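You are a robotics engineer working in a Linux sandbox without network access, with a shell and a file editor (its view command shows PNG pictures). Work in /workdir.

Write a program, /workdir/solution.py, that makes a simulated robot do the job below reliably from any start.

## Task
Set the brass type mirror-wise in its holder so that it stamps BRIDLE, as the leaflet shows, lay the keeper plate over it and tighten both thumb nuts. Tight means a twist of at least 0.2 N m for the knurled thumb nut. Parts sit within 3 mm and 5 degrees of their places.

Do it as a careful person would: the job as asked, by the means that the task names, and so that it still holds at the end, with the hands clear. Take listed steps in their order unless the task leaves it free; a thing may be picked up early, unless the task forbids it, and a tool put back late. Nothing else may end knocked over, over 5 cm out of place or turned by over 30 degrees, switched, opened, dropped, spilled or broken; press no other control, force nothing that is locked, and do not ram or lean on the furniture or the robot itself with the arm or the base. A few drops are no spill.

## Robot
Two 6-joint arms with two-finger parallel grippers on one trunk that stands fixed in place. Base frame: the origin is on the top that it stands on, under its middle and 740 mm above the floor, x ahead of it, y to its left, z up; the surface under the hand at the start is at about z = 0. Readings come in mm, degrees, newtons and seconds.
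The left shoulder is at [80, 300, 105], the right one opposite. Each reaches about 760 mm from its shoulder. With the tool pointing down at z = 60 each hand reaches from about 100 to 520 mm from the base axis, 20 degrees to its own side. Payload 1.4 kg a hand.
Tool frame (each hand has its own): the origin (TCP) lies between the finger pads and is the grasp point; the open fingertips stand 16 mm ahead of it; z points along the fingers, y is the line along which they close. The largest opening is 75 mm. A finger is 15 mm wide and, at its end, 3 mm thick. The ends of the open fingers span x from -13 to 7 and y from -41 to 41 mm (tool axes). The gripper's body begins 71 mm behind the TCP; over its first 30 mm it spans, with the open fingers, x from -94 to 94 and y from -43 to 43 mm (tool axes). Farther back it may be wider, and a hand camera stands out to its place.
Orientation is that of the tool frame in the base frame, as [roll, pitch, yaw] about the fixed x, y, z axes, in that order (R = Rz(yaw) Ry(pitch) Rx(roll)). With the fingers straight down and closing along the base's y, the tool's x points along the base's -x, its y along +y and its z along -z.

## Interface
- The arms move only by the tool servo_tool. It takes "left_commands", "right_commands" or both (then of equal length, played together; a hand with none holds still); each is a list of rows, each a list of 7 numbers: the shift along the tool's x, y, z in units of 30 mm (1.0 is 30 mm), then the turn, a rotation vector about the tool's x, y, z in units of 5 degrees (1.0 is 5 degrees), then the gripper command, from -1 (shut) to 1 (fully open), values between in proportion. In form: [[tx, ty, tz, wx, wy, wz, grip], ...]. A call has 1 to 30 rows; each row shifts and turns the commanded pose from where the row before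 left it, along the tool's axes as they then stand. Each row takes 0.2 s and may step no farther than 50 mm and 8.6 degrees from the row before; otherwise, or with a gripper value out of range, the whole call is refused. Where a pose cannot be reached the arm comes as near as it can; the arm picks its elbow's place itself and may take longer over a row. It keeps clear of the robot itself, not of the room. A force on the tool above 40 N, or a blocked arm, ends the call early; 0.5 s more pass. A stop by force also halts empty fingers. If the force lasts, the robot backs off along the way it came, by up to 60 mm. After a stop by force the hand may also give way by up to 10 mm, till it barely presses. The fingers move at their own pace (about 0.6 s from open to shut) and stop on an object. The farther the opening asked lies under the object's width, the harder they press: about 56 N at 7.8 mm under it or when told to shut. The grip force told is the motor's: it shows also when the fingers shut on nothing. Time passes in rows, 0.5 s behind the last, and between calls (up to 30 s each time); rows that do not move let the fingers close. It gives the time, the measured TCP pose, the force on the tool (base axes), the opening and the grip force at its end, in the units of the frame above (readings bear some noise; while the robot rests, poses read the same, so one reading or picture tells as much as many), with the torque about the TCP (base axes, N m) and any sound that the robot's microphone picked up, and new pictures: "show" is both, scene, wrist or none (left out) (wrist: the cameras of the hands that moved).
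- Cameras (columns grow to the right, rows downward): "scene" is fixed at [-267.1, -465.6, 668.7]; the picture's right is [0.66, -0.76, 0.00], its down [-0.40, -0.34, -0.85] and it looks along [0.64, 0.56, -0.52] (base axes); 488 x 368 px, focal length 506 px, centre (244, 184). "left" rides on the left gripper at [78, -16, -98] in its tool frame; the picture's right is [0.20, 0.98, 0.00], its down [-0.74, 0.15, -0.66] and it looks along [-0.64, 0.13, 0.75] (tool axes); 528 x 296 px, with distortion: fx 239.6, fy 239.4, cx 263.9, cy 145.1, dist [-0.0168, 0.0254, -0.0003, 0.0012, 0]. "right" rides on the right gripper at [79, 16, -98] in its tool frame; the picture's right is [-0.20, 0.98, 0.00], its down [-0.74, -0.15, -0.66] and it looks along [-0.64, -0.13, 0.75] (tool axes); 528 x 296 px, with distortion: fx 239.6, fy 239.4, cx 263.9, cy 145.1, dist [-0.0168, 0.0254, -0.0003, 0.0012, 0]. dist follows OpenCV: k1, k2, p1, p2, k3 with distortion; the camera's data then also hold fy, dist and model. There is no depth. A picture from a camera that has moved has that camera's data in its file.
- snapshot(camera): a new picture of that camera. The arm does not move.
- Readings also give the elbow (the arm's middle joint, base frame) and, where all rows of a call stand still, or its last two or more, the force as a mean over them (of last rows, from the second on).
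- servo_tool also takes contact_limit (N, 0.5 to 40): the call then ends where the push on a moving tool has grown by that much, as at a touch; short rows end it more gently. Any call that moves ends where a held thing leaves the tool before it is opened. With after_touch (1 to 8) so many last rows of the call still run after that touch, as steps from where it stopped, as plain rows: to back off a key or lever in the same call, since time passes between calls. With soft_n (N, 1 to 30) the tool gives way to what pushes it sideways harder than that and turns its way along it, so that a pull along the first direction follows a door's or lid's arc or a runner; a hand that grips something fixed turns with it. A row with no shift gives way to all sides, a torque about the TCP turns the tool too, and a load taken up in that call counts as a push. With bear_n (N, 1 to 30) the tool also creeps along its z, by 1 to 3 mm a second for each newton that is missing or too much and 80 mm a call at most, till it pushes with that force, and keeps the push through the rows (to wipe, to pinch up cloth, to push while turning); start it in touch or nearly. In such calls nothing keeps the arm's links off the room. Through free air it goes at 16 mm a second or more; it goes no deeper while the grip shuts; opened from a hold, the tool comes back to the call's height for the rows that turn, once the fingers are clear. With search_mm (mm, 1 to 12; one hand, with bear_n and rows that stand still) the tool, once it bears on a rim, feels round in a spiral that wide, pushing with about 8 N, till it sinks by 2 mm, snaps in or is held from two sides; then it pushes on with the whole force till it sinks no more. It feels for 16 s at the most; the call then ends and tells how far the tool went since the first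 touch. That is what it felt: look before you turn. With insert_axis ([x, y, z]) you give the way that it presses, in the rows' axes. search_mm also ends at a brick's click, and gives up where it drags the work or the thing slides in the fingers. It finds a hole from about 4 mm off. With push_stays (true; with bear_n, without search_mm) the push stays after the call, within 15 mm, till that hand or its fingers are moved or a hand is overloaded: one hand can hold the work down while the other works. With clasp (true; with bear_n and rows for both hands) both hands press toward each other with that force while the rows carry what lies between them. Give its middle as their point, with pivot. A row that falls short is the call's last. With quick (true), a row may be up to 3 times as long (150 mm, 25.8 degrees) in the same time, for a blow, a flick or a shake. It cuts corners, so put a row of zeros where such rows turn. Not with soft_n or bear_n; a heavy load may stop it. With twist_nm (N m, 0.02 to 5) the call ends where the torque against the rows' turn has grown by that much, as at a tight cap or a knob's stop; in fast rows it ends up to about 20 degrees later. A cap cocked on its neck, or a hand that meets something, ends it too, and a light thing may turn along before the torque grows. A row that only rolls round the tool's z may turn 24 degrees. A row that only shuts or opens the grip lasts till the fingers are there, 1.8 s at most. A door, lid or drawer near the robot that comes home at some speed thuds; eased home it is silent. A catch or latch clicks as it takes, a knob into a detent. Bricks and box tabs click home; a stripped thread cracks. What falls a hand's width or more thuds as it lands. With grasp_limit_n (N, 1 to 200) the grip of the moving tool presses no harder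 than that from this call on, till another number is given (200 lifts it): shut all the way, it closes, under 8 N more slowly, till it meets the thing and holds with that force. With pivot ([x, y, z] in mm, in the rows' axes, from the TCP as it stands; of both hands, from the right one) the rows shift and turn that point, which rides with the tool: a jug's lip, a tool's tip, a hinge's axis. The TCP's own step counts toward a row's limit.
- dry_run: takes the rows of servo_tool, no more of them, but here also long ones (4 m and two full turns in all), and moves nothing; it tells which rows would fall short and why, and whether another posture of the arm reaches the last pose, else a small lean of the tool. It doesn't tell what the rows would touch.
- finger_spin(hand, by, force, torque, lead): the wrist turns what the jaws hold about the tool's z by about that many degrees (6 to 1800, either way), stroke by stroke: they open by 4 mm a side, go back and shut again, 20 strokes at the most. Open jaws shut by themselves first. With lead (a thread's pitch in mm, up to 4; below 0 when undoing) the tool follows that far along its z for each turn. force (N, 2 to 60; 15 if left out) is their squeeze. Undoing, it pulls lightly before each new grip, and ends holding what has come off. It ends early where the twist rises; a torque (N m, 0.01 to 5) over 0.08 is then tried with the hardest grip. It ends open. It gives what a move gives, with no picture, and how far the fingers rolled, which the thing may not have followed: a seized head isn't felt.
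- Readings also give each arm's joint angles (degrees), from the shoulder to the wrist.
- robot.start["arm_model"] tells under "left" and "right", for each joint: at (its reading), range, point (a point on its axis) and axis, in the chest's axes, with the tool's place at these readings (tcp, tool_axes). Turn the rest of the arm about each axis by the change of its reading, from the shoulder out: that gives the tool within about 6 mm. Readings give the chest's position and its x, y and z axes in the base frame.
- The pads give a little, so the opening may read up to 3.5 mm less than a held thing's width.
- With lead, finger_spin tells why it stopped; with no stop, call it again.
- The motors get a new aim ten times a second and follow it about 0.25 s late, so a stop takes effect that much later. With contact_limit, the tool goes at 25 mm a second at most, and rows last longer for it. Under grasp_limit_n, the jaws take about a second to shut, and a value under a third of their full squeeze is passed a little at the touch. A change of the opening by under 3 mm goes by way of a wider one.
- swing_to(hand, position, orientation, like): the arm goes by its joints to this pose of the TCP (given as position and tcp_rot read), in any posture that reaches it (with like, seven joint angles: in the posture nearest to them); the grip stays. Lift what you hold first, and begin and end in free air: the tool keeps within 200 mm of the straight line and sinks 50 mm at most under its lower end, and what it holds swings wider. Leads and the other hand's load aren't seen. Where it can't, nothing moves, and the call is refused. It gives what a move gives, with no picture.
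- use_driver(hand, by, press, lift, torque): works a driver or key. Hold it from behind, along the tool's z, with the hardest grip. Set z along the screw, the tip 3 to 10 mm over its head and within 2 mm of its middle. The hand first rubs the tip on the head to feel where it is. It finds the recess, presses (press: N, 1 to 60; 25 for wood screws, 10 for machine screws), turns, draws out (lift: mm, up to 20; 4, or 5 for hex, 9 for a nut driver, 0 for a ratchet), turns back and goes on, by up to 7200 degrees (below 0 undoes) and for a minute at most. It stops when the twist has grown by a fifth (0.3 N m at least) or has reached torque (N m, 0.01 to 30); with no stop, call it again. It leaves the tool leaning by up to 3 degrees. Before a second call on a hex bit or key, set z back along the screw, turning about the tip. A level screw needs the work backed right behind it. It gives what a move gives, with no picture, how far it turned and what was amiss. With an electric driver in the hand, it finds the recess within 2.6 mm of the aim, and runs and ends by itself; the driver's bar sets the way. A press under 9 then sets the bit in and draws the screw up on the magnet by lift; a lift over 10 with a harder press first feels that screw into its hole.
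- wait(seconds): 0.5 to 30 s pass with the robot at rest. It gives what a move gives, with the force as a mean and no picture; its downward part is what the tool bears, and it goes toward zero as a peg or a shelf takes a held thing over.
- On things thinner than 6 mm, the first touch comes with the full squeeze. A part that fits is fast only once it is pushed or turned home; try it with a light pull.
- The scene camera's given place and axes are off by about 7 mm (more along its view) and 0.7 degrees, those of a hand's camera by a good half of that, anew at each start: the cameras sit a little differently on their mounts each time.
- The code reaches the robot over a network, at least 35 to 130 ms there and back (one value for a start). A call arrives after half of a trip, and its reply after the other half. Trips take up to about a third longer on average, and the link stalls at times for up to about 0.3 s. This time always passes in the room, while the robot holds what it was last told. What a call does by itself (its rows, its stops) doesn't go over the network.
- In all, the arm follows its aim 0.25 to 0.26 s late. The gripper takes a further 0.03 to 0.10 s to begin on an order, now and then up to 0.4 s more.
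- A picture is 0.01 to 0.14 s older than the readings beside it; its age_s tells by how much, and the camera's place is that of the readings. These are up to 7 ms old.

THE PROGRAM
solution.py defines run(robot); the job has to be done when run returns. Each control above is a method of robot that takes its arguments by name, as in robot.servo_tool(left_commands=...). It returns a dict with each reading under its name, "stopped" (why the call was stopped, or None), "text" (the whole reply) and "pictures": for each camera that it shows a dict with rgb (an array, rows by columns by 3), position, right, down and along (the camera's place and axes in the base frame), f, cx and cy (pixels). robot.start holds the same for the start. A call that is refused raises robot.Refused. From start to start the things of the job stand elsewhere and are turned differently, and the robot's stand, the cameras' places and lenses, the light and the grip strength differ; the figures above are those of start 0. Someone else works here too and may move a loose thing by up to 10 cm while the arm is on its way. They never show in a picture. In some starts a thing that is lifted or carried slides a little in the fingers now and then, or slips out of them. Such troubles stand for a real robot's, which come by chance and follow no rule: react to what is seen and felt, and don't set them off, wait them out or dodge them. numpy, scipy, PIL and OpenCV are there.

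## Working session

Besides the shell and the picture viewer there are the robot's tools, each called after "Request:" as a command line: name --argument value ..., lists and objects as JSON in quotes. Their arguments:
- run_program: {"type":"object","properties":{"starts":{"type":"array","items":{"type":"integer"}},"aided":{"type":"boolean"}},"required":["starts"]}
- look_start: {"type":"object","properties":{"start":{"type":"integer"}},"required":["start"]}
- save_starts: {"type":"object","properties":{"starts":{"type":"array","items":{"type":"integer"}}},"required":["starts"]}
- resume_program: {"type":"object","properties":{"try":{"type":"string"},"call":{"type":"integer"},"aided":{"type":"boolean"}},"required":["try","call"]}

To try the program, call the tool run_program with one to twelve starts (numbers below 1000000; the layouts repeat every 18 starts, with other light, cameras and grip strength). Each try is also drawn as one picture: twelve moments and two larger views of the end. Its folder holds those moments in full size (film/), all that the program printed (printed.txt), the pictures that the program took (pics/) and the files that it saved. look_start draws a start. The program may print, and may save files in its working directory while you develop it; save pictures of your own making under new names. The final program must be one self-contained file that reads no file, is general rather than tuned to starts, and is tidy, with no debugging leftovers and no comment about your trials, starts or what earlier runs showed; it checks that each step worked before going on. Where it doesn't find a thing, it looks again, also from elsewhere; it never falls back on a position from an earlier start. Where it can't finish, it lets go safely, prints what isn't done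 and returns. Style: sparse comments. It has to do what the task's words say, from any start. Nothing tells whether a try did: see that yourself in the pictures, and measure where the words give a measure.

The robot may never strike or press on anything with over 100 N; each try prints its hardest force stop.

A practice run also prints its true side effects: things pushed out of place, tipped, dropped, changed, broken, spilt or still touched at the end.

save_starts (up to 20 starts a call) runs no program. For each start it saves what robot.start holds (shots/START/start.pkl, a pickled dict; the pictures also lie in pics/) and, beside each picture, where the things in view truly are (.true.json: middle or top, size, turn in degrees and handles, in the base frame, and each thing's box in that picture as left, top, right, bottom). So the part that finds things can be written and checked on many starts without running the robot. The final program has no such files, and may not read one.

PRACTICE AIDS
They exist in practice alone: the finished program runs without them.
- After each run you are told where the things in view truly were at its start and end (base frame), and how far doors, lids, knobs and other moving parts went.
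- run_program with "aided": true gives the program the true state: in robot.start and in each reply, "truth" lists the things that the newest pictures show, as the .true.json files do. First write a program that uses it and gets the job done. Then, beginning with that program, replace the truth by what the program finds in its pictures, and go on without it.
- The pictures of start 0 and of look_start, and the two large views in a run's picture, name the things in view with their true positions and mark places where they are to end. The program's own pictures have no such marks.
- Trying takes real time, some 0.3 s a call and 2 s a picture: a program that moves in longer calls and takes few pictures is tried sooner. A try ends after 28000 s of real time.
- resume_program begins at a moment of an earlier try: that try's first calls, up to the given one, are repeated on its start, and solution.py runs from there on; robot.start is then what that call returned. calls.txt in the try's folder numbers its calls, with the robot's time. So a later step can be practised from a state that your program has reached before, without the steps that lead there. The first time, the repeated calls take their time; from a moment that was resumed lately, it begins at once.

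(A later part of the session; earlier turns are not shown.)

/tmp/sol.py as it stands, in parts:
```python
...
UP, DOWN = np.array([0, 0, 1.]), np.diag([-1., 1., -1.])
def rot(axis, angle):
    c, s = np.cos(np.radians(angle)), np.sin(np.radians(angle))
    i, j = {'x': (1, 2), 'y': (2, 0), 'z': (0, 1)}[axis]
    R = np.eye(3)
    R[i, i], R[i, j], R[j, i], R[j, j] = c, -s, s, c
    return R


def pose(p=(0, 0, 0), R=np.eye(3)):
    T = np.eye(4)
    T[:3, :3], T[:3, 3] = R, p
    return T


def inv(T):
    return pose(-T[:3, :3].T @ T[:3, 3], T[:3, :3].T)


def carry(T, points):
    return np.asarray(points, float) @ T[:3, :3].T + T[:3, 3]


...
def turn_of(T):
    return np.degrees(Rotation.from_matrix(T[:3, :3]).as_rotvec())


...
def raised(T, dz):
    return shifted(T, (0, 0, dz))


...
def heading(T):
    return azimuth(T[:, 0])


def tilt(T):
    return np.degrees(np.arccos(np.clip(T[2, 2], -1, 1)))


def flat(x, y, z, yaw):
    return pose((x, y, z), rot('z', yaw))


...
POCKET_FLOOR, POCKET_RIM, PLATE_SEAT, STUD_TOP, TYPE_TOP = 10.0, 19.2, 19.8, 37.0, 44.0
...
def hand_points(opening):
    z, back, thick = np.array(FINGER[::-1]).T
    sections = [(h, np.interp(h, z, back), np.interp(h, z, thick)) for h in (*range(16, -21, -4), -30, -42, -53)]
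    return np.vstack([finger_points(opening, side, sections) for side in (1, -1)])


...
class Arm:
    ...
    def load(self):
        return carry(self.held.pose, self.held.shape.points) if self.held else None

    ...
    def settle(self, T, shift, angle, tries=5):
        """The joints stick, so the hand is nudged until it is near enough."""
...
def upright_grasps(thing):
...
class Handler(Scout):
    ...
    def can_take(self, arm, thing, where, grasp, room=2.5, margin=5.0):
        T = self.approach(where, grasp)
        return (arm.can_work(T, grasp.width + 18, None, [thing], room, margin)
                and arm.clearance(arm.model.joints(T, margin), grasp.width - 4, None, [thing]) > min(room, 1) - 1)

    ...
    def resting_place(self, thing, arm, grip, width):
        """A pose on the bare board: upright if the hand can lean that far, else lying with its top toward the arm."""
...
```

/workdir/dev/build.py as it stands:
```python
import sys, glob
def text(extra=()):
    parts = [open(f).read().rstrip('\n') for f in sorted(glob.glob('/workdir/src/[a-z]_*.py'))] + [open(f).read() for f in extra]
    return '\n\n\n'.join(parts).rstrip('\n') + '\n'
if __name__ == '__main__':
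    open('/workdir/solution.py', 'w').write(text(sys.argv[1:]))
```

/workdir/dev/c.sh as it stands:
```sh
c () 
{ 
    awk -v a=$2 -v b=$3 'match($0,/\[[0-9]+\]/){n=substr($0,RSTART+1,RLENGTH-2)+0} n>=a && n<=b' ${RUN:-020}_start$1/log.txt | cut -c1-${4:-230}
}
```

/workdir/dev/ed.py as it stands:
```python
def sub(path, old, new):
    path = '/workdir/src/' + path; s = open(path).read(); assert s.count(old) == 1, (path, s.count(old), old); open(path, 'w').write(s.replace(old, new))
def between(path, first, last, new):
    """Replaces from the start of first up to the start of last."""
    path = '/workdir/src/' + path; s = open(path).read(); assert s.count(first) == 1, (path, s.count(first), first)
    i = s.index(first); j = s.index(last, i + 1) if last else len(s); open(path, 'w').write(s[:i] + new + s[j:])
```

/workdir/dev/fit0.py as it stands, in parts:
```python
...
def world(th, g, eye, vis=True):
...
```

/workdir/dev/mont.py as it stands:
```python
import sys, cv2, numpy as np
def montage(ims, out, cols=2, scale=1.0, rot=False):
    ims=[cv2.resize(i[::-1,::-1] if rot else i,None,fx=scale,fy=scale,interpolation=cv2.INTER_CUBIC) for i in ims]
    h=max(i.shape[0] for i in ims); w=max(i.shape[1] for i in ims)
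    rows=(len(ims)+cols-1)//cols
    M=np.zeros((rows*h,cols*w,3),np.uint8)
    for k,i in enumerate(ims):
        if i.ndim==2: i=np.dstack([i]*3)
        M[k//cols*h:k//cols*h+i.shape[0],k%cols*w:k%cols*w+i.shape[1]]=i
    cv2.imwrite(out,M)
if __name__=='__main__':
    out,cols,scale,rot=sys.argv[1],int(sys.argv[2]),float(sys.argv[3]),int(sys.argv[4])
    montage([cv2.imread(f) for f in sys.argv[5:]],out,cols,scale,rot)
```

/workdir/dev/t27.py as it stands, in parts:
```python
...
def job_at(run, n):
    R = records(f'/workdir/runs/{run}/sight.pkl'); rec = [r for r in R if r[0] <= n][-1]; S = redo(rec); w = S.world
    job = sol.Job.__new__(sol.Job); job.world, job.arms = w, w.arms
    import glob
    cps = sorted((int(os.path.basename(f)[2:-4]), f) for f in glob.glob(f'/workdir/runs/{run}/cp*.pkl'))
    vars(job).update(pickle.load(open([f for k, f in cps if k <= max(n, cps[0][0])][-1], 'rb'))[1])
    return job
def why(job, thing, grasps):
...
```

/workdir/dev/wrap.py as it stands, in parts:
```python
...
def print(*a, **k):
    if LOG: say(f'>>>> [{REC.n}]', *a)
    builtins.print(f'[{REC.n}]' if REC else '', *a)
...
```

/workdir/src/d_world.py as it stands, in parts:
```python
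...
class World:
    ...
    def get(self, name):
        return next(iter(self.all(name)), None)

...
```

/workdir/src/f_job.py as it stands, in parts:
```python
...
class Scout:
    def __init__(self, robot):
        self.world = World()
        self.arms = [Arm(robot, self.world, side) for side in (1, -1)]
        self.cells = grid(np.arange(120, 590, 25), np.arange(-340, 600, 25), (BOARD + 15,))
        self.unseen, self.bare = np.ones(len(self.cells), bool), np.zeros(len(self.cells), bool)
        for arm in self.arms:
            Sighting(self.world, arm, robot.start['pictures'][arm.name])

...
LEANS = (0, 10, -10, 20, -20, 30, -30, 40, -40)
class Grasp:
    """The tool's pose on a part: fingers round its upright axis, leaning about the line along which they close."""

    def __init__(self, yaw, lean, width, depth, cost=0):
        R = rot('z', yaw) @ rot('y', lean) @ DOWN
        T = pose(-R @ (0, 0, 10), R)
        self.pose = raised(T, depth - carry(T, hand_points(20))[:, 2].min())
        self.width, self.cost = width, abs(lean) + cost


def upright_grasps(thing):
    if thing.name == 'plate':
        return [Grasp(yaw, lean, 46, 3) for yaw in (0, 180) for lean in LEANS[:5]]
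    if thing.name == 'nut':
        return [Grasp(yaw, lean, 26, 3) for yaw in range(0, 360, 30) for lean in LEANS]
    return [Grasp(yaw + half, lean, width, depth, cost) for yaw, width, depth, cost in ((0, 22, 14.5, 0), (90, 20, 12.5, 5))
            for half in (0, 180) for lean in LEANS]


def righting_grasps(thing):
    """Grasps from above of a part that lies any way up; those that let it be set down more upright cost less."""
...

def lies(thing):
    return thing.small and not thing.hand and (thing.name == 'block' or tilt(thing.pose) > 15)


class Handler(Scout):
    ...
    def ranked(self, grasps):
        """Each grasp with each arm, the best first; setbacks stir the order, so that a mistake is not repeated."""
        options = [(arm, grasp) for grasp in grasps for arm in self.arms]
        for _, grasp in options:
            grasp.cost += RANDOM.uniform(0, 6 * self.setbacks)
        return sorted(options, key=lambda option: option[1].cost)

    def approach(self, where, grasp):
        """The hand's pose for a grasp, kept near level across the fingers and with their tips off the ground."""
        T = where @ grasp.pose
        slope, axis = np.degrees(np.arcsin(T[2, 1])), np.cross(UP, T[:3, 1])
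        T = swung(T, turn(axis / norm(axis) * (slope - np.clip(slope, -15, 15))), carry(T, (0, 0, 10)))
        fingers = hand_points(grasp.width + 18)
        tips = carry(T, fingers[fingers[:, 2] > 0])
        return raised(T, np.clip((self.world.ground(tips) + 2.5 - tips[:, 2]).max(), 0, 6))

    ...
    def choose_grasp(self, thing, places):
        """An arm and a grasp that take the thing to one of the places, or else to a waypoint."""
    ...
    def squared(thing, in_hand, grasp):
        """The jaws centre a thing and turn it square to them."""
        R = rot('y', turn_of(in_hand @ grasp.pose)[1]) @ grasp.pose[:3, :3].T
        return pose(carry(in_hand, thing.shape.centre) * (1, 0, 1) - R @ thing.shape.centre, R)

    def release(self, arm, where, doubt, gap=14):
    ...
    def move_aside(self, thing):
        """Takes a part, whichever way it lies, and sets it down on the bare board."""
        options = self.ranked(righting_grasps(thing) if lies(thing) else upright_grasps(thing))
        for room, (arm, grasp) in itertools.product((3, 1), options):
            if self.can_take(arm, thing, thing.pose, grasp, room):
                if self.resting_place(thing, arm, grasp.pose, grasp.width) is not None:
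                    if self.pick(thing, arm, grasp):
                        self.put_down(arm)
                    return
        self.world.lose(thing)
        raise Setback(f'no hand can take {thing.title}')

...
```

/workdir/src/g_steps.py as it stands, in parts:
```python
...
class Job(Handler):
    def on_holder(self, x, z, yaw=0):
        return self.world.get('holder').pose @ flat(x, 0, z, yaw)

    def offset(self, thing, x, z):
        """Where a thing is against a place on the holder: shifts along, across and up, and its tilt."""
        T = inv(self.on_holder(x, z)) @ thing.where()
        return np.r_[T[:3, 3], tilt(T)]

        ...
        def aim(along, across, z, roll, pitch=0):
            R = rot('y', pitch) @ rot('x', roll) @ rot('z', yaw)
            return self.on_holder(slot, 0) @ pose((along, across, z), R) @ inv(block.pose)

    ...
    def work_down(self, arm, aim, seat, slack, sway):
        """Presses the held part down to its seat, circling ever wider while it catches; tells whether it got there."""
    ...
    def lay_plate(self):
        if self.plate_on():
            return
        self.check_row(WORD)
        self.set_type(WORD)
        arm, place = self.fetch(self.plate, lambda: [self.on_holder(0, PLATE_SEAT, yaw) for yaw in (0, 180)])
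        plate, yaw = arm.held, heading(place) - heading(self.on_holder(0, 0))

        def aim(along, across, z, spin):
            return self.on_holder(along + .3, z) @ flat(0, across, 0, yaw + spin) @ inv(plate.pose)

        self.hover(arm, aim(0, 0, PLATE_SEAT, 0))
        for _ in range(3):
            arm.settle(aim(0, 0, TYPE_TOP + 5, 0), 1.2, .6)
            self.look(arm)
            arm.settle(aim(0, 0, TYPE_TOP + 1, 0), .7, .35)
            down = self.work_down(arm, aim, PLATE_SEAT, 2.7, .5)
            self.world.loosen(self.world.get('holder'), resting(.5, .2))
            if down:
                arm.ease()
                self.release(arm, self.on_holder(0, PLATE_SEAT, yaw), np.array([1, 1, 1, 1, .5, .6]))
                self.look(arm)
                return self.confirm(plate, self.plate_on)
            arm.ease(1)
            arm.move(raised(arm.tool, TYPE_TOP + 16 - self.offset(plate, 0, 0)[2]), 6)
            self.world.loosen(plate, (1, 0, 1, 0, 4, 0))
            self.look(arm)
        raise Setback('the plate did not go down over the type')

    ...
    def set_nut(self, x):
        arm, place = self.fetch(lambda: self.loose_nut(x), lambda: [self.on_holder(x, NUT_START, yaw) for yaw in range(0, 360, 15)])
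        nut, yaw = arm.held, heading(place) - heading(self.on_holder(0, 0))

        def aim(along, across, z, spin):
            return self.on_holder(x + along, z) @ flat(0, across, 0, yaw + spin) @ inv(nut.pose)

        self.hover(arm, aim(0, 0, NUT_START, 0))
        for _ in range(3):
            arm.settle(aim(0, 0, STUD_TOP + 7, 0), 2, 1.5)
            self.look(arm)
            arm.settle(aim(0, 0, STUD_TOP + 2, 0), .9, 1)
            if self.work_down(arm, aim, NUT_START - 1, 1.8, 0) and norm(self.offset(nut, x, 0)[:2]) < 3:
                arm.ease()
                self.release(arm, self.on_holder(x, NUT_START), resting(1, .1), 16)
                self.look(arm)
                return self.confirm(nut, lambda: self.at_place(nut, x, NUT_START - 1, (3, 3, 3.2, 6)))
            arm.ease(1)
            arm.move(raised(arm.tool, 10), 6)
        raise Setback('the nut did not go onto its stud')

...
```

```bash
cd /workdir/dev; cat lib.py | head -40; cat > t37.py <<'E'
import pickle,sys,numpy as np
np.set_printoptions(precision=2,suppress=True,linewidth=200)
def records(path):
    out=[]
    with open(path,'rb') as f:
        while True:
            try: out.append(pickle.load(f))
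            except Exception: return out
R=records(f'/workdir/runs/{sys.argv[1]}/log.pkl')
for n in range(int(sys.argv[2]),int(sys.argv[3])+1):
    name,kw,r=R[n]
    side='left' if 'left_commands' in kw else 'right'
    rows=np.array(kw[side+'_commands'])
    print(n,len(rows),'sum',(rows[:,:6].sum(0)*[30,30,30,5,5,5]),'pos',r[side+'_position'],r[side+'_tcp_rot'],'q',r[side+'_joint angles'],'F',r[side+'_contact_force'])
    for l in r['text'].split('\n'):
        if any(w in l for w in ('short','reach','limit','near')): print('    ',l[:250])
E
python3 t37.py 020_start105 429 447
```

```text
import os; os.environ['OMP_NUM_THREADS'] = os.environ['OPENBLAS_NUM_THREADS'] = '1'
import sys, pickle, json, time, types; sys.path.insert(0, '/workdir/dev')
import build
from mont import montage
open('/tmp/sol.py', 'w').write(build.text()); sys.path.insert(0, '/tmp')
import sol
from sol import *
np.set_printoptions(precision=2, suppress=True, linewidth=200)
def tname(t):
    n = t['name']
    return n.split()[2].upper() if 'letter' in n else 'nut' if 'nut' in n else 'plate' if 'plate' in n else 'holder' if 'holder' in n else 'leaflet' if 'leaflet' in n else None
def truth_of(s):
    th = {}
    for c in ('scene', 'left', 'right'):
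        for t in json.load(open(f'/workdir/shots/{s % 18}/pics/000_{c}.true.json'))['things']: th[(t['name'], tuple(t['centre']))] = t
    return list(th.values())
def errors(world, truth):
    out = []
    for th in world.things:
        c = [t for t in truth if tname(t) == th.name]; W = th.where()
        if th.name == 'leaflet': out.append(f'leaf {W[0,3]:.0f},{W[1,3]:.0f},{heading(W):.0f}'); continue
        if not c: out.append(f'{th.name}? {W[:3,3].round(0)}'); continue
        t = min(c, key=lambda t: norm(np.array(t['centre'][:2]) - W[:2, 3])); d = W[:2, 3] - t['centre'][:2]
        a = 0 if th.name == 'nut' else wrap(heading(W) - t['yaw'])
        if th.name in 'IH' or not th.small: a = wrap(2 * a) / 2
        out.append(f"{th.name}{'!' * th.misses} {d[0]:.1f},{d[1]:.1f},{a:.0f}")
    return ' | '.join(out)
def overlay(S, rgb, k=2):
    im = cv2.resize(rgb[..., ::-1], None, fx=k, fy=k, interpolation=cv2.INTER_CUBIC)
    cs = cv2.findContours(cv2.resize(S.view.mask, None, fx=k, fy=k), cv2.RETR_LIST, cv2.CHAIN_APPROX_NONE)[0]; cv2.drawContours(im, cs, -1, (255, 0, 255), 1)
    labels = []
    for th in S.world.things:
        if th.hand not in (None, S.arm): continue
        M = S.relative(th); uv, n, _ = Fit(S.view, th.shape, M, np.eye(6), S.blockers(th)).edges(M)
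        c = (0, 255, 0) if th.seen == S.world.pictures else (0, 0, 255)
        for p in (uv + .5) * k - .5: cv2.circle(im, tuple(np.round(p * 16).astype(int)), 8, c, -1, cv2.LINE_AA, 4)
        if len(uv): labels.append((th.name, uv.mean(0) * k, c))
    for kind, spot in S.world.hints:
        p = carry(inv(S.arm.camera), spot)
        if p[2] > 30: cv2.circle(im, tuple((S.view.project(p) * k).astype(int)), 14, (255, 255, 0), 1)
429 1 sum [-1.23 -1.16  1.98  0.49  0.07  0.1 ] pos [469.4, 92.5, 67.0] [172.9, -17.5, -89.0] q [15.1, 41.5, 0.0, 66.2, 74.5, 71.3, 104.6] F [-0.8, 0.8, -0.8]
430 1 sum [-0.97 -0.84  1.15  0.49  0.07  0.1 ] pos [471.1, 93.2, 63.0] [173.7, -17.5, -89.3] q [15.0, 41.2, 0.0, 67.5, 72.7, 71.5, 104.5] F [3.1, -0.8, -0.8]
431 1 sum [ 0.86  1.35 -2.25 -0.22  0.1  -0.19] pos [470.3, 93.1, 62.5] [173.6, -17.4, -89.3] q [15.1, 41.2, 0.0, 67.7, 72.7, 71.5, 104.6] F [0.7, -0.2, -2.2]
432 1 sum [ 0.91  0.62 -2.84 -0.12  0.2  -0.18] pos [470.5, 93.3, 64.7] [173.3, -17.4, -88.8] q [15.0, 41.2, 0.0, 67.2, 73.4, 71.5, 104.9] F [2.6, -0.2, -1.8]
433 4 sum [-3.07 -0.53 10.57  0.03  0.15  0.3 ] pos [470.1, 93.2, 58.1] [173.5, -17.9, -88.9] q [14.9, 41.1, 0.0, 69.1, 71.3, 71.1, 104.7] F [0.3, 0.1, -1.9]
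434 3 sum [-1.95 -0.53  6.14 -0.   -0.   -0.01] pos [469.9, 93.2, 52.8] [173.7, -17.9, -89.0] q [14.9, 41.0, 0.0, 70.5, 69.8, 71.1, 104.7] F [1.3, 0.0, -1.4]
435 2 sum [-1.57 -0.44  4.95  0.   -0.   -0.  ] pos [469.7, 92.4, 48.7] [173.9, -18.0, -89.1] q [15.0, 40.9, 0.0, 71.6, 68.6, 71.1, 104.7] F [2.3, -0.2, -0.9]
436 2 sum [-1.2  -0.34  3.78  0.   -0.   -0.  ] pos [469.6, 92.4, 45.4] [174.0, -18.1, -89.1] q [15.0, 40.9, 0.0, 72.3, 67.7, 71.0, 104.8] F [0.2, -0.1, -1.1]
437 2 sum [-0.97 -0.28  3.07  0.   -0.   -0.  ] pos [469.5, 92.6, 44.1] [174.1, -18.1, -89.2] q [15.0, 40.9, 0.0, 72.7, 67.3, 71.0, 104.8] F [0.0, -0.6, -0.2]
438 9 sum [ 1.4   0.47 -4.48 -0.    0.   -0.  ] pos [469.4, 92.0, 44.9] [173.6, -18.3, -89.1] q [15.0, 41.3, 0.0, 72.0, 68.0, 70.7, 104.7] F [0.1, -0.2, -1.8]
439 2 sum [-1.54 -0.47  4.87  0.   -0.   -0.  ] pos [469.7, 93.1, 43.9] [173.7, -18.3, -89.0] q [14.8, 41.2, 0.0, 72.2, 67.8, 70.7, 104.6] F [-3.3, 0.4, 1.4]
440 9 sum [ 1.5   0.58 -4.48 -0.    0.   -0.  ] pos [468.9, 91.7, 44.6] [173.5, -18.3, -88.9] q [15.0, 41.2, 0.0, 72.2, 67.9, 70.6, 104.9] F [-2.7, 0.0, -2.4]
441 2 sum [-1.42 -0.45  4.51  0.   -0.   -0.  ] pos [469.2, 92.2, 44.3] [173.8, -18.4, -88.9] q [15.0, 41.0, 0.0, 72.6, 67.5, 70.6, 104.9] F [-1.4, 0.6, 0.6]
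442 10 sum [ 1.54  0.58 -5.01 -0.    0.   -0.  ] pos [468.6, 91.4, 44.3] [173.8, -18.1, -89.2] q [15.2, 41.2, 0.0, 72.2, 67.8, 71.0, 104.8] F [-3.3, 0.1, -1.3]
443 2 sum [-1.57 -0.5   5.01  0.   -0.   -0.  ] pos [469.4, 92.7, 44.1] [173.8, -18.1, -89.0] q [15.0, 41.1, 0.0, 72.3, 67.7, 70.9, 104.8] F [0.2, 0.7, 0.5]
444 10 sum [ 1.74  0.66 -4.65 -0.    0.   -0.  ] pos [469.2, 92.1, 45.5] [174.1, -18.7, -89.2] q [14.9, 40.7, 0.0, 72.9, 67.2, 70.4, 104.6] F [-1.8, 0.4, -1.6]
445 2 sum [-1.31 -0.41  4.18  0.   -0.   -0.  ] pos [469.3, 92.4, 44.2] [173.9, -18.7, -89.1] q [14.8, 40.9, 0.0, 72.9, 67.1, 70.4, 104.6] F [0.3, -0.7, -1.6]
446 10 sum [ 1.31  0.56 -4.36 -0.    0.   -0.  ] pos [469.1, 91.8, 45.7] [173.8, -18.4, -89.1] q [15.0, 40.9, 0.0, 72.3, 67.8, 70.7, 104.7] F [2.4, -1.0, -1.1]
447 2 sum [ 3.08  0.81 -5.35  0.39  0.82  0.13] pos [469.0, 92.2, 45.4] [173.8, -18.5, -89.0] q [14.9, 40.8, 0.0, 72.6, 67.6, 70.6, 104.8] F [0.9, 0.0, -0.9]
```

```bash
cd /workdir/runs; grep -n "plate\*" 020_start105/log.txt | sed 's/.*\(\[[0-9]*\] pic [0-9]*\).*\(plate\* [^|]*\).*/\1 \2/' | tail -20; cd ../dev; cat > t38.py <<'E'
import pickle,sys,numpy as np
def records(path):
    out=[]
    with open(path,'rb') as f:
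        while True:
            try: out.append(pickle.load(f))
            except Exception: return out
R=records(f'/workdir/runs/{sys.argv[1]}/log.pkl')
for n in range(int(sys.argv[2]),int(sys.argv[3])+1):
    name,kw,r=R[n]
    if r.get('pictures'):
        for t in r.get('truth',[]):
            if sys.argv[4] in t['name']: print(n,t['name'],t['centre'],t['yaw'],t['tilt'],t.get('size'))
E
python3 t38.py 020_start105 400 540 plate; cat rp.py
```

```text
[424] pic 98 plate* 0.3,6.3,0.3,-1
[428] pic 99 plate* 0.6,6.6,-0.1,-1
[449] pic 100 plate* 0.3,6.4,1.3,-1
[453] pic 101 plate* 0.7,6.8,1.0,-1
[474] pic 102 plate* 0.2,6.3,1.1,-1
[477] pic 103 plate* 0.4,6.1,0.5,-1
[497] pic 104 plate* 0.5,6.0,1.1,-1
[499] pic 105 plate* 0.4,8.7,1.1,-1
[520] pic 109 plate* 0.6,7.3,-0.9,-1
[524] pic 110 plate* 0.0,7.9,-1.8,-1
400 slotted keeper plate [386.0, 121.0, 19.0] -92.0 14 [232.0, 46.0, 8.0]
402 slotted keeper plate [386.0, 121.0, 19.0] -92.0 14 [232.0, 46.0, 8.0]
404 slotted keeper plate [386.0, 121.0, 19.0] -92.0 14 [232.0, 46.0, 8.0]
406 slotted keeper plate [386.0, 121.0, 19.0] -92.0 14 [232.0, 46.0, 8.0]
408 slotted keeper plate [386.0, 121.0, 19.0] -92.0 14 [232.0, 46.0, 8.0]
411 slotted keeper plate [386.0, 121.0, 19.0] -92.0 14 [232.0, 46.0, 8.0]
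413 slotted keeper plate [386.0, 121.0, 19.0] -92.0 14 [232.0, 46.0, 8.0]
416 slotted keeper plate [386.0, 121.0, 19.0] -92.0 14 [232.0, 46.0, 8.0]
424 slotted keeper plate [468.0, 89.0, 81.0] -90.0 11 [232.0, 46.0, 8.0]
428 slotted keeper plate [464.0, 85.0, 60.0] -90.0 11 [232.0, 46.0, 8.0]
449 slotted keeper plate [464.0, 86.0, 70.0] -90.0 10 [232.0, 46.0, 8.0]
453 slotted keeper plate [465.0, 85.0, 62.0] -90.0 9 [232.0, 46.0, 8.0]
474 slotted keeper plate [464.0, 86.0, 71.0] -90.0 8 [232.0, 46.0, 8.0]
477 slotted keeper plate [465.0, 86.0, 62.0] -90.0 8 [232.0, 46.0, 8.0]
497 slotted keeper plate [464.0, 86.0, 70.0] -90.0 7 [232.0, 46.0, 8.0]
499 slotted keeper plate [336.0, 137.0, 68.0] -90.0 6 [232.0, 46.0, 8.0]
507 slotted keeper plate [335.0, 136.0, 23.0] -90.0 0 [232.0, 46.0, 8.0]
509 slotted keeper plate [335.0, 136.0, 23.0] -90.0 0 [232.0, 46.0, 8.0]
511 slotted keeper plate [335.0, 136.0, 23.0] -90.0 0 [232.0, 46.0, 8.0]
520 slotted keeper plate [468.0, 88.0, 78.0] -89.0 1 [232.0, 46.0, 8.0]
524 slotted keeper plate [466.0, 84.0, 62.0] -90.0 0 [232.0, 46.0, 8.0]
534 slotted keeper plate [465.0, 84.0, 33.0] -90.0 0 [232.0, 46.0, 8.0]
537 slotted keeper plate [465.0, 84.0, 33.0] -90.0 0 [232.0, 46.0, 8.0]
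"""rp.py run cols scale pics... : re-runs the sightings from their saved states and draws them"""
from lib import *
exec(open('/workdir/dev/wrap.py').read().replace('Sighting.__init__ = _logged', ''), vars(sol))
def records(path):
    out = []
    with open(path, 'rb') as f:
        while True:
            try: out.append(pickle.load(f))
            except Exception: return out
def redo(rec):
    n, data, name, pic, truth = rec; w = sol.load_world(data); arm = next(a for a in w.arms if a.name == name)
    return Sighting(w, arm, pic)
def rundir(r):
    import glob; return glob.glob(f'/workdir/runs/*{r}')[-1] if not os.path.isdir(r) else r
if __name__ == '__main__':
    R = records(rundir(sys.argv[1]) + '/sight.pkl'); ims = []; k = float(sys.argv[3])
    first = pickle.loads(R[0][1])['world']['pictures']
    ids = [i for a in sys.argv[4:] for i in (range(int(a.split('-')[0]), int(a.split('-')[-1]) + 1))] or range(first + 1, first + len(R) + 1)
    for i in ids:
        rec = R[i - 1 - first]; S = redo(rec); im = overlay(S, rec[3]['rgb'], k) if k > 0 else np.ascontiguousarray(cv2.resize(rec[3]['rgb'], None, fx=-k, fy=-k, interpolation=cv2.INTER_CUBIC)[::-1, ::-1, ::-1])
        cv2.putText(im, f'{i} [{rec[0]}]', (4, 14), 0, .5, (0, 255, 255), 1); ims.append(im)
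        print(i, sol.truth_errors(S.world, rec[4], S.arm)[:230])
    montage(ims, '/tmp/m.png', int(sys.argv[2]))
```

```bash
cd /workdir/runs; . ../dev/c.sh; c 105 365 421 170 | grep -v "move \[" | sed 's/| [BRIDLEHPT] [-0-9.,]* //g'; cat ../dev/t27.py | head -50; ls 020_start105
```

```text
  [366] pic 74 l 0.4s holder 0.2,7.6,-0.9,-1 | leaflet@582,91,-91 | rests@335,145,-91 hints b325,-213 b331,211
[366] salvage plate [470.58  92.41  24.  ]
   (salvage computed 6s)
   (examine computed 8s)
[366] examine plate [387.5 135.   24. ]
  [368] pic 75 l 0.4s holder 0.2,7.6,-0.9,-1 | rests@335,145,-91 | 
  [370] pic 76 l 0.4s holder 0.2,7.6,-0.9,-1 | rests@335,145,-91 | 
[370] salvage plate [387.5 135.   24. ]
   (salvage computed 7s)
   (examine computed 8s)
[370] check_row 
  [372] pic 77 l 0.2s holder 0.3,7.7,-0.9,-1 | leaflet@582,91,-91 |
[372] choose_grasp 
[372] move_aside plate [385.77 130.37  18.14] tilt 12
>>>> [372] Setback: no hand can take the plate.
  [374] pic 78 l 0.4s holder 0.2,7.7,-0.9,-1 | leaflet@582,91,-91 |
[374] examine plate [385.77 130.37  24.  ]
  [376] pic 79 l 0.3s holder 0.2,7.8,-0.9,-1 | rests@335,145,-91 hints b325,-213
  [378] pic 80 l 0.3s holder 0.3,7.8,-0.9,-1 | leaflet@582,91,-91 | rests@335,145,-91 hints b325,-213
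[378] salvage plate [385.77 130.37  24.  ]
   (salvage computed 8s)
   (examine computed 9s)
  [380] pic 81 l 0.3s leaflet@582,91,-91 | nut 5.3,9.5,-0.2,0 hints b325,-213
  [382] pic 82 l 0.5s holder 0.3,7.8,-0.9,-1 | leaflet@582,91,-91 | rests@335,145,-91 | 
  [384] pic 83 l 0.3s P 4.8,10.7,0.1,-2 hints b325,-213
  [386] pic 84 l 0.4s nut -4.5,9.2,-0.2,0 | H -5.0,8.9,-0.1,-2
  [388] pic 85 l 0.3s P 4.7,10.7,0.1,-1
  [391] pic 86 r 0.4s nut -4.5,9.1,-0.2,0 | H -5.1,8.8,-0.1,-1
  [393] pic 87 r 0.4s holder 0.3,7.8,-0.9,-1 | rests@335,145,-91 | nut 5.2,9.5,-0.2,0 | E 1.2,8.4,-0.7,-1
  [396] pic 88 l 0.3s 
  [398] pic 89 l 0.3s 
[398] examine plate [396.36 109.83  24.  ]
  [400] pic 90 l 0.4s holder 0.3,7.9,-0.9,-1 | leaflet@582,91,-91 | rests@335,145,-91 | B -0.6,7.5,-0.6,-1
  [402] pic 91 l 0.4s holder 0.3,7.9,-0.9,-1 | leaflet@582,91,-91 | rests@335,145,-91 | E 1.1,8.4,-0.6,-1
[402] salvage plate [396.36 109.83  24.  ]
   (salvage computed 8s)
   (examine computed 9s)
[402] check_row 
  [404] pic 92 l 0.4s holder 0.3,7.8,-0.9,-1 | leaflet@582,91,-91 |
[404] choose_grasp 
[404] move_aside plate [386.51 130.18  18.42] tilt 13
>>>> [404] Setback: no hand can take the plate.
  [406] pic 93 l 0.4s holder 0.3,7.8,-0.8,-1 | leaflet@582,91,-91 | 
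[406] examine plate [386.51 130.18  24.  ]
  [408] pic 94 l 0.4s holder 0.3,7.8,-0.8,-1 | rests@335,145,-91 | I -0.7,7.6,-0.6,-1
  [411] pic 95 r 0.4s holder 0.4,7.8,-0.8,-1 | rests@335,145,-91 | I -0.6,7.6,-0.7,-1
[411] salvage plate [386.51 130.18  24.  ]
   (salvage computed 8s)
   (examine computed 9s)
[411] check_row 
  [413] pic 96 r 0.4s holder 0.3,7.7,-0.8,-1 | leaflet@582,91,-91 |
[413] choose_grasp 
[413] pick plate left at [386.37 130.64] grasp [-31.   0. 177.] cost 31.868365935193246
  [416] pic 97 l 0.3s holder 0.3,7.6,-0.7,-1 | rests@335,145,-91 | plate 0.3,9.3,-1.8,-1
from rp import *
def job_at(run, n):
    R = records(f'/workdir/runs/{run}/sight.pkl'); rec = [r for r in R if r[0] <= n][-1]; S = redo(rec); w = S.world
    job = sol.Job.__new__(sol.Job); job.world, job.arms = w, w.arms
    import glob
    cps = sorted((int(os.path.basename(f)[2:-4]), f) for f in glob.glob(f'/workdir/runs/{run}/cp*.pkl'))
    vars(job).update(pickle.load(open([f for k, f in cps if k <= max(n, cps[0][0])][-1], 'rb'))[1])
    return job
def why(job, thing, grasps):
    w = job.world
    print([(t.name, t.centre().round(), t.seen) for t in w.things if norm(t.centre() - thing.centre()) < 200], w.hints, w.get('leaflet').pose[:3, 3])
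    rows = []
    for g in grasps:
        for arm in w.arms:
            T = job.approach(thing.pose, g); top = arm.above(T, None)
            qs = [arm.model.joints(X, 0) for X in (T, top)]
            if all(q is not None for q in qs):
                m = min(min((q - Q_MIN).min(), (Q_MAX - q).min(), q[2] - 26) for q in qs)
                rows.append((min(m, 5) + min(5, *[arm.clearance(q, g.width + 18, None, [thing]) for q in qs]), arm.name, g.cost, qs[0].round(), qs[1].round(), round(m, 1), [round(arm.clearance(q, g.width + 18, None, [thing]), 1) for q in qs]))
    for r in sorted(rows, key=lambda r: -r[0])[:8]: print(*r[1:])
if __name__ == '__main__':
    job = job_at('019_start112', 330); nut = max(job.world.all('nut'), key=lambda n: n.pose[1, 3]); why(job, nut, upright_grasps(nut))
    print(len(job.free_spots(nut, job.arms[:1])))
    job = job_at('019_start105', 210); b = job.world.get('E'); why(job, b, upright_grasps(b))
calls.txt
cp139.pkl
cp173.pkl
cp22.pkl
cp224.pkl
cp243.pkl
cp283.pkl
cp349.pkl
cp534.pkl
cp649.pkl
cp791.pkl
cp808.pkl
film
film.png
log.pkl
log.txt
pics
printed.txt
sight.pkl
solution.py
```

```bash
cd /workdir/dev; cat > t39.py <<'E'
from t27 import *
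job = job_at('020_start105', 372); p = job.world.get('plate'); print(p.pose, turn_of(p.pose @ flat(0,0,0,-heading(p.pose))))
why(job, p, upright_grasps(p))
for g in upright_grasps(p):
    for arm in job.arms:
        print(arm.name, g.cost, [job.can_take(arm, p, p.pose, g, r) for r in (3, 1)], job.resting_place(p, arm, g.pose, g.width) is not None if job.can_take(arm, p, p.pose, g, 1) else '')
E
python3 t39.py; python3 rp.py 020_start105 2 1.5 76 97
```

```text
[[ -0.06   0.98   0.21 384.94]
 [ -1.    -0.05  -0.02 130.46]
 [ -0.01  -0.21   0.98  14.22]
 [  0.     0.     0.     1.  ]] [ 1.28 11.87  0.07]
[('holder', array([465.,  93.,  27.]), 77), ('R', array([465.,  62.,  36.]), 77), ('D', array([466., 102.,  36.]), 77), ('rests', array([335., 145.,  14.]), 76), ('B', array([464.,  41.,  36.]), 77), ('L', array([466., 122.,  35.]), 77), ('I', array([465.,  82.,  36.]), 77), ('E', array([466., 144.,  35.]), 77), ('plate', array([386., 130.,  18.]), -1)] [('block', array([ 324.65, -212.88,   24.  ]))] [582.2   91.27  11.29]
left 20 [12. 35. 86. 75. 69. 99.] [12. 33. 79. 85. 69. 99.] 3.3 [np.float64(5.4), 20]
left 0 [False, False] 
right 0 [False, False] 
left 10 [False, False] 
right 10 [False, False] 
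left 10 [False, False] 
right 10 [False, False] 
left 20 [False, False] 
right 20 [False, False] 
left 20 [False, False] 
right 20 [False, False] 
left 0 [False, False] 
right 0 [False, False] 
left 10 [False, False] 
right 10 [False, False] 
left 10 [False, False] 
right 10 [False, False] 
left 20 [False, False] 
right 20 [False, False] 
left 20 [False, False] 
right 20 [False, False] 
76 holder 0.2,7.6,-0.9,-1 | R -0.1,7.6,-0.4,-1 | D 0.5,7.6,-0.5,-1 | rests@335,145,-91 | B -0.7,7.3,-0.4,-1 | L 0.7,7.7,-0.6,-1 | I -0.7,7.5,-0.5,-1 | E 1.2,8.2,-0.6,-1 hints b325,-213
97 holder 0.3,7.6,-0.7,-1 | D 0.5,7.6,-0.5,-1 | rests@335,145,-91 | L 0.8,7.8,-0.6,-1 | E 1.3,8.2,-0.6,-1 | plate 0.3,9.3,-1.8,-1
```

View /tmp/m.png

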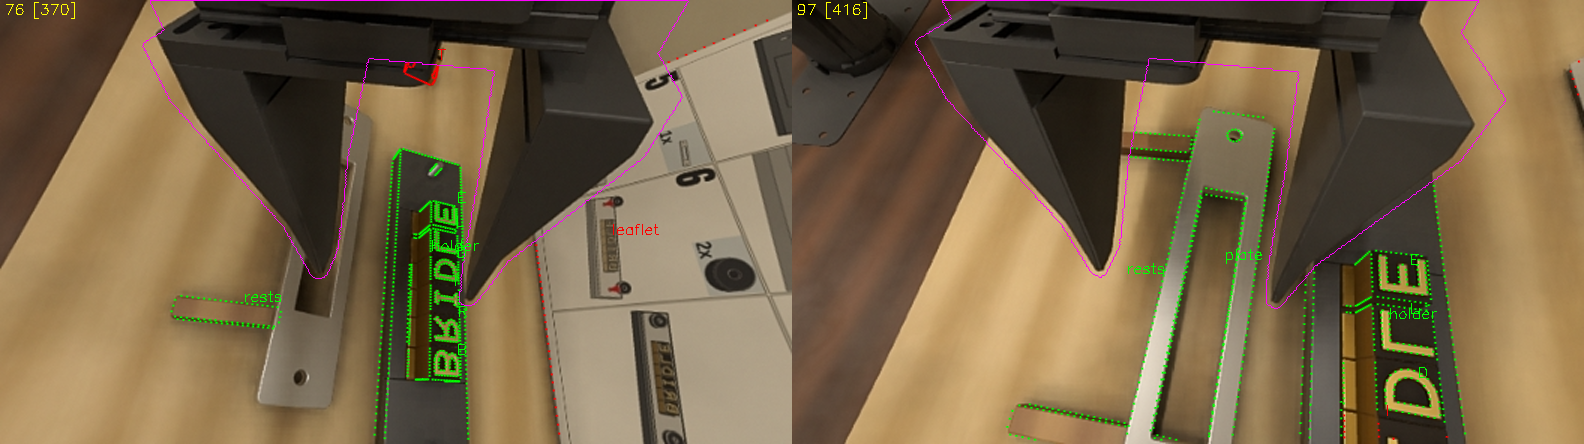

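```bash
cd /workdir/dev; cp -r ../src /tmp/src_before_rail; cat > /tmp/e1.py <<'E'
import sys; sys.path.insert(0,'/workdir/dev')
from ed import *
sub('f_job.py', '''    def __init__(self, yaw, lean, width, depth, cost=0):
        R = rot('z', yaw) @ rot('y', lean) @ DOWN
        T = pose(-R @ (0, 0, 10), R)
        self.pose = raised(T, depth - carry(T, hand_points(20))[:, 2].min())
        self.width, self.cost = width, abs(lean) + cost
''', '''    def __init__(self, yaw, lean, width, depth, cost=0, aside=0, slope=15):
        self.width, self.cost, self.aside, self.slope = width, abs(lean) + cost, np.array([0, aside, 0]), slope
        R = rot('z', yaw) @ rot('y', lean) @ DOWN
        T = pose(self.aside - R @ (0, 0, 10), R)
        self.pose = raised(T, depth - carry(T, hand_points(20))[:, 2].min())
''')
sub('f_job.py', '''def lies(thing):
    return thing.small and not thing.hand and (thing.name == 'block' or tilt(thing.pose) > 15)
''', '''def rail_grasps():
    """Grasps of the plate by one rail, which the jaws turn square however it slopes."""
    return [Grasp(yaw, lean, 10.3, 1, 10 + slope, aside, slope)
            for yaw, lean, aside, slope in itertools.product((0, 180), LEANS, (-17.75, 17.75), (0, 12))]


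def lies(thing):
    return not thing.hand and (thing.name == 'block' or tilt(thing.pose) > (15 if thing.small else 7))
''')
sub('f_job.py', "np.clip(slope, -15, 15))), carry", "np.clip(slope, -grasp.slope, grasp.slope))), carry")
sub('f_job.py', '''        return pose(carry(in_hand, thing.shape.centre) * (1, 0, 1) - R @ thing.shape.centre, R)
''', '''        gripped = thing.shape.centre + grasp.aside
        return pose(carry(in_hand, gripped) * (1, 0, 1) - R @ gripped, R)
''')
sub('f_job.py', '''        options = self.ranked(righting_grasps(thing) if lies(thing) else upright_grasps(thing))
        for room, (arm, grasp) in itertools.product((3, 1), options):
''', '''        if thing.name == 'plate':
            grasps = rail_grasps() + upright_grasps(thing) * (not lies(thing))
        else:
            grasps = righting_grasps(thing) if lies(thing) else upright_grasps(thing)
        for room, (arm, grasp) in itertools.product((3, 1), self.ranked(grasps)):
''')
sub('g_steps.py', "            down = self.work_down(arm, aim, PLATE_SEAT, 2.7, .5)\n", "            down = self.work_down(arm, aim, PLATE_SEAT, 2.7, .5) or self.offset(plate, 0, PLATE_SEAT)[2] < 7\n")
sub('g_steps.py', '''        for _ in range(3):
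            arm.settle(aim(0, 0, STUD_TOP + 7, 0), 2, 1.5)''', '''        for slack in (1.8, 2.6, 3.4):
            arm.settle(aim(0, 0, STUD_TOP + 7, 0), 2, 1.5)''')
sub('g_steps.py', "NUT_START - 1, 1.8, 0)", "NUT_START - 1, slack, 0)")
E
python3 /tmp/e1.py; cat > t40.py <<'E'
from t27 import *
import glob
rng=np.random.default_rng(0)
def last_cp(run):
    for l in open(f'/workdir/runs/{run}/log.txt'):
        if l.startswith('==== ') and 'lay_plate' in l: return int(l.split('[')[1].split(']')[0])
for run in sys.argv[1:]:
    job = job_at(run, last_cp(run)); w=job.world; p=w.get('plate'); h=w.get('holder'); r=w.get('rests')
    print(run, h.pose[:2,3], r.pose[:2,3], heading(h.pose))
    cases={}
    def cand(x,y,z,roll,yaw=0,pitch=0): return h.pose @ pose((x,y,z), rot('z',yaw)@rot('y',pitch)@rot('x',roll))
    ry=carry(inv(h.pose), r.pose[:3,3])
    cases['flat at holder']=cand(ry[0]/2,-29-23,0,0)
    cases['flat 6 off']=cand(ry[0]/2,-29-29,0,0)
    cases['flat at rests']=cand(ry[0]/2,ry[1]+30+23,0,0)
    cases['lean on rests']=cand(ry[0]/2,ry[1]+30+20,5,-13)
    cases['lean on holder']=cand(0,-29-17,10.5,27)
    cases['on holder+type']=cand(0,-22,32,35)
    cases['on type']=cand(5,-8,44,0,3)
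    cases['on type 2']=cand(10,3,44,0,6)
    cases['on studs']=cand(6,0,37,0,0)
    cases['behind holder']=cand(0,29+17,10.5,-27)
    for name,where in cases.items():
        p.pose=where; t=time.time()
        direct = None if lies(p) else job.choose_grasp(p,[job.on_holder(0,PLATE_SEAT,y) for y in (0,180)])
        grasps = rail_grasps() + upright_grasps(p) * (not lies(p))
        ok=[(a.name[0],round(g.cost),g.aside[1]) for a,g in job.ranked(grasps) if job.can_take(a,p,p.pose,g,1)]
        rest=[o for o in [(a,g) for a,g in job.ranked(grasps) if job.can_take(a,p,p.pose,g,1)][:3] if job.resting_place(p,o[0],o[1].pose,o[1].width) is not None]
        print('  ',name,'direct' if direct else '-',len(ok),ok[:3],'rest',len(rest), f'{time.time()-t:.0f}s')
E
python3 t40.py 020_start105 020_start108 020_start110 020_start113
```

```text
020_start105 [465.19  92.55] [335.33 145.31] -90.98254959004487
   flat at holder - 20 [('l', 10, np.float64(-17.75)), ('l', 20, np.float64(-17.75)), ('l', 20, np.float64(-17.75))] rest 2 1s
   flat 6 off - 20 [('l', 10, np.float64(-17.75)), ('l', 20, np.float64(-17.75)), ('l', 20, np.float64(-17.75))] rest 2 1s
   flat at rests direct 49 [('l', 0, np.int64(0)), ('l', 10, np.float64(-17.75)), ('l', 10, np.float64(-17.75))] rest 1 1s
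   lean on rests - 32 [('l', 10, np.float64(-17.75)), ('l', 10, np.float64(-17.75)), ('l', 10, np.float64(17.75))] rest 0 1s
   lean on holder - 32 [('l', 20, np.float64(-17.75)), ('l', 20, np.float64(-17.75)), ('l', 22, np.float64(-17.75))] rest 2 1s
   on holder+type - 22 [('l', 20, np.float64(-17.75)), ('l', 22, np.float64(-17.75)), ('l', 30, np.float64(-17.75))] rest 2 1s
   on type direct 30 [('l', 20, np.float64(-17.75)), ('l', 20, np.int64(0)), ('l', 30, np.float64(-17.75))] rest 3 1s
   on type 2 direct 19 [('l', 20, np.int64(0)), ('l', 30, np.float64(-17.75)), ('l', 40, np.float64(-17.75))] rest 3 0s
   on studs direct 1 [('l', 20, np.int64(0))] rest 1 0s
   behind holder - 0 [] rest 0 0s
020_start108 [415.07 136.33] [284.42 185.58] -89.66901009990895
   flat at holder - 26 [('l', 10, np.float64(-17.75)), ('l', 10, np.float64(-17.75)), ('l', 20, np.float64(-17.75))] rest 1 1s
   flat 6 off - 26 [('l', 10, np.float64(-17.75)), ('l', 10, np.float64(-17.75)), ('l', 20, np.float64(-17.75))] rest 1 1s
   flat at rests direct 62 [('l', 0, np.int64(0)), ('l', 0, np.int64(0)), ('l', 10, np.float64(-17.75))] rest 2 1s
   lean on rests - 48 [('l', 10, np.float64(-17.75)), ('l', 10, np.float64(17.75)), ('l', 10, np.float64(17.75))] rest 0 1s
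   lean on holder - 37 [('l', 10, np.float64(-17.75)), ('l', 20, np.float64(-17.75)), ('l', 20, np.float64(-17.75))] rest 2 1s
   on holder+type - 31 [('l', 10, np.float64(-17.75)), ('l', 20, np.float64(-17.75)), ('l', 20, np.float64(-17.75))] rest 2 1s
   on type direct 52 [('l', 0, np.int64(0)), ('l', 10, np.float64(-17.75)), ('l', 10, np.float64(17.75))] rest 1 1s
   on type 2 direct 40 [('l', 0, np.int64(0)), ('l', 10, np.float64(-17.75)), ('l', 10, np.float64(17.75))] rest 1 1s
   on studs direct 7 [('l', 0, np.int64(0)), ('l', 0, np.int64(0)), ('l', 10, np.int64(0))] rest 3 0s
   behind holder - 14 [('l', 10, np.float64(17.75)), ('l', 10, np.float64(17.75)), ('l', 20, np.float64(17.75))] rest 1 0s
020_start110 [462.8   90.04] [331.87 139.22] -89.39009806138455
   flat at holder - 22 [('l', 10, np.float64(-17.75)), ('l', 20, np.float64(-17.75)), ('l', 20, np.float64(-17.75))] rest 2 1s
   flat 6 off - 22 [('l', 10, np.float64(-17.75)), ('l', 20, np.float64(-17.75)), ('l', 20, np.float64(-17.75))] rest 2 1s
   flat at rests direct 54 [('l', 0, np.int64(0)), ('l', 10, np.float64(-17.75)), ('l', 10, np.float64(17.75))] rest 1 1s
   lean on rests - 44 [('l', 10, np.float64(-17.75)), ('l', 10, np.float64(17.75)), ('l', 10, np.float64(17.75))] rest 0 1s
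   lean on holder - 36 [('l', 10, np.float64(-17.75)), ('l', 20, np.float64(-17.75)), ('l', 20, np.float64(-17.75))] rest 2 1s
   on holder+type - 28 [('l', 10, np.float64(-17.75)), ('l', 20, np.float64(-17.75)), ('l', 20, np.float64(-17.75))] rest 2 1s
   on type direct 41 [('l', 10, np.float64(-17.75)), ('l', 10, np.int64(0)), ('l', 20, np.float64(-17.75))] rest 2 1s
   on type 2 direct 28 [('l', 10, np.int64(0)), ('l', 20, np.float64(-17.75)), ('l', 20, np.float64(17.75))] rest 3 1s
   on studs direct 4 [('l', 10, np.int64(0)), ('l', 10, np.int64(0)), ('l', 20, np.int64(0))] rest 3 0s
   behind holder - 5 [('l', 20, np.float64(17.75)), ('l', 30, np.float64(17.75)), ('l', 40, np.float64(17.75))] rest 3 0sTraceback (most recent call last):
  File "/workdir/dev/t40.py", line 9, in <module>
    print(run, h.pose[:2,3], r.pose[:2,3], heading(h.pose))
                             ^^^^^^
AttributeError: 'NoneType' object has no attribute 'pose'
```

```bash
cd /workdir/runs; grep -n "rests\|plate" 020_start113/log.txt | cut -c1-220 | head -20; for s in 108 109 110 111 113 115 117 135 112 105 100 119; do echo $s $(grep -c "rests" 020_start$s/log.txt) $(grep -c "rests!" 020_start$s/log.txt); done
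```

```text
12:[22] examine plate [347.23  87.97  24.  ]
15:[26] salvage plate [347.23  87.97  24.  ]
29:  [36] pic 14 l 0.1s holder -5.8,2.7,-0.4,1 | leaflet@578,96,-91 | B* -5.1,2.8,-0.1,0 | plate -6.6,0.7,-1.0,1
33:  [40] pic 15 l 0.2s holder -5.7,2.7,-0.3,1 | leaflet@578,96,-91 | nut -5.4,1.8,-0.3,0 | B* -5.1,2.2,0.1,1 | plate -6.8,0.8,-0.8,1
49:  [56] pic 18 l 0.2s holder -5.6,2.8,-0.4,1 | leaflet@578,95,-91 | nut -5.5,2.0,-0.3,0 | E -6.1,0.3,-0.1,0 | R* -4.8,3.2,0.2,1 | B -4.7,2.4,0.0,0 | plate -6.5,0.9,-0.3,1
52:  [59] pic 19 l 0.1s holder -5.6,2.8,-0.5,1 | leaflet@578,95,-91 | nut -5.5,2.1,-0.3,0 | E -6.1,0.3,-0.1,0 | R* -5.0,3.1,0.2,1 | B -4.7,2.4,-0.1,0 | plate -6.4,0.9,-0.1,1
57:  [66] pic 20 l 0.2s holder -6.0,2.0,-0.4,1 | nut -5.5,1.9,-0.3,0 | E -6.1,0.2,-0.1,0 | R -5.3,1.8,-0.1,-0 | B -5.2,1.7,-0.0,1 | plate -6.5,0.8,-0.2,1
73:  [80] pic 22 r 0.3s holder -5.9,1.8,-0.5,1 | leaflet@578,95,-91 | E -6.1,0.3,-0.0,0 | I* -4.7,-0.5,0.5,-0 | plate -6.5,0.8,-0.4,1
80:  [89] pic 23 l 0.4s nut! | E -6.2,0.3,-0.1,0 | I -5.9,-0.3,-0.1,1 | plate -6.7,0.7,-0.4,1
86:  [97] pic 24 l 0.2s holder -5.8,1.9,-0.6,1 | leaflet@578,95,-90 | nut -5.5,1.9,-0.3,0 | E -6.2,0.3,-0.1,0 | R -5.1,1.9,-0.2,-0 | B -5.1,1.7,-0.1,1 | I* -6.1,1.2,1.0,0 | plate -6.6,0.7,-0.4,0
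89:  [100] pic 25 l 0.1s holder -5.8,1.9,-0.6,1 | leaflet@578,95,-90 | nut -5.5,1.9,-0.3,0 | R -5.2,2.0,-0.2,0 | B -5.1,1.7,-0.1,1 | I* -5.8,2.1,0.6,1 | plate -6.6,0.8,-0.4,0
94:  [107] pic 26 l 0.3s holder -6.0,1.5,-0.6,1 | leaflet@578,94,-90 | nut -5.6,1.7,-0.3,0 | E -6.2,0.2,-0.1,-0 | R -5.4,1.4,-0.1,1 | B -5.4,1.2,-0.2,1 | I -5.6,1.7,-0.2,-0 | plate -6.6,0.6,-0.4,0
100:  [110] pic 27 l 0.3s holder -5.5,1.7,-0.9,0 | nut -6.6,3.8,-0.4,0 | D -5.8,5.9,0.1,1 | T -7.2,4.5,-0.0,0 | plate -6.4,1.0,-0.6,0
106:  [119] pic 28 l 0.3s holder -5.6,1.6,-1.0,0 | leaflet@578,94,-90 | nut -5.4,1.8,-0.3,0 | R -5.0,1.5,-0.4,1 | D* -5.1,1.6,1.0,1 | I -5.3,2.0,-0.4,-0 | plate -6.4,0.9,-0.6,0
109:  [122] pic 29 l 0.2s holder -5.6,1.6,-0.9,0 | leaflet@578,94,-90 | nut -5.4,1.9,-0.3,0 | nut -6.6,3.8,-0.4,0 | R -5.0,1.5,-0.3,1 | D* -5.7,1.6,0.1,0 | I -5.4,2.0,-0.3,0 | plate -6.4,1.0,-0.5,0
114:  [129] pic 30 l 0.6s holder -5.7,1.6,-1.0,0 | leaflet@578,94,-90 | nut -5.5,1.8,-0.3,0 | nut -6.7,3.7,-0.4,0 | E -6.1,0.5,-0.1,-0 | R -6.1,1.5,-0.4,1 | D -6.3,1.7,-0.4,0 | B -5.2,1.3,-0.6,1 | I -6.4,1.9,-0.4,1 | pla
127:  [140] pic 32 r 0.3s leaflet@578,94,-90 | E -6.0,0.4,-0.1,0 | L* -3.7,0.2,-0.5,0 | plate -6.3,0.9,-0.5,0
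140:  [158] pic 34 l 0.3s holder -5.4,1.9,-0.9,0 | leaflet@578,94,-90 | nut -5.4,1.9,-0.4,0 | nut -6.8,3.6,-0.5,0 | D -6.0,2.0,-0.4,1 | L* -5.5,2.0,0.1,0 | I -6.1,2.0,-0.3,1 | plate -6.3,1.0,-0.4,0
143:  [161] pic 35 l 0.3s holder -5.5,1.8,-0.9,0 | leaflet@577,94,-90 | nut -5.4,1.9,-0.4,0 | D -6.0,2.0,-0.3,0 | L* -5.3,1.5,0.2,1 | I -6.1,2.0,-0.2,1 | plate -6.4,1.0,-0.4,0
148:  [168] pic 36 l 0.9s holder -5.7,1.6,-0.9,0 | leaflet@577,94,-90 | nut -5.5,1.8,-0.4,0 | nut -6.9,3.5,-0.5,0 | R -6.0,1.3,-0.3,1 | D -6.2,1.7,-0.3,0 | L -5.4,1.8,-0.2,0 | I -6.2,1.7,-0.2,1 | plate -6.4,0.9,-0.4,0
108 39 0
109 0 0
110 47 0
111 31 0
113 0 0
115 43 0
117 40 0
135 41 0
112 43 0
105 65 0
100 39 0
119 38 0
```

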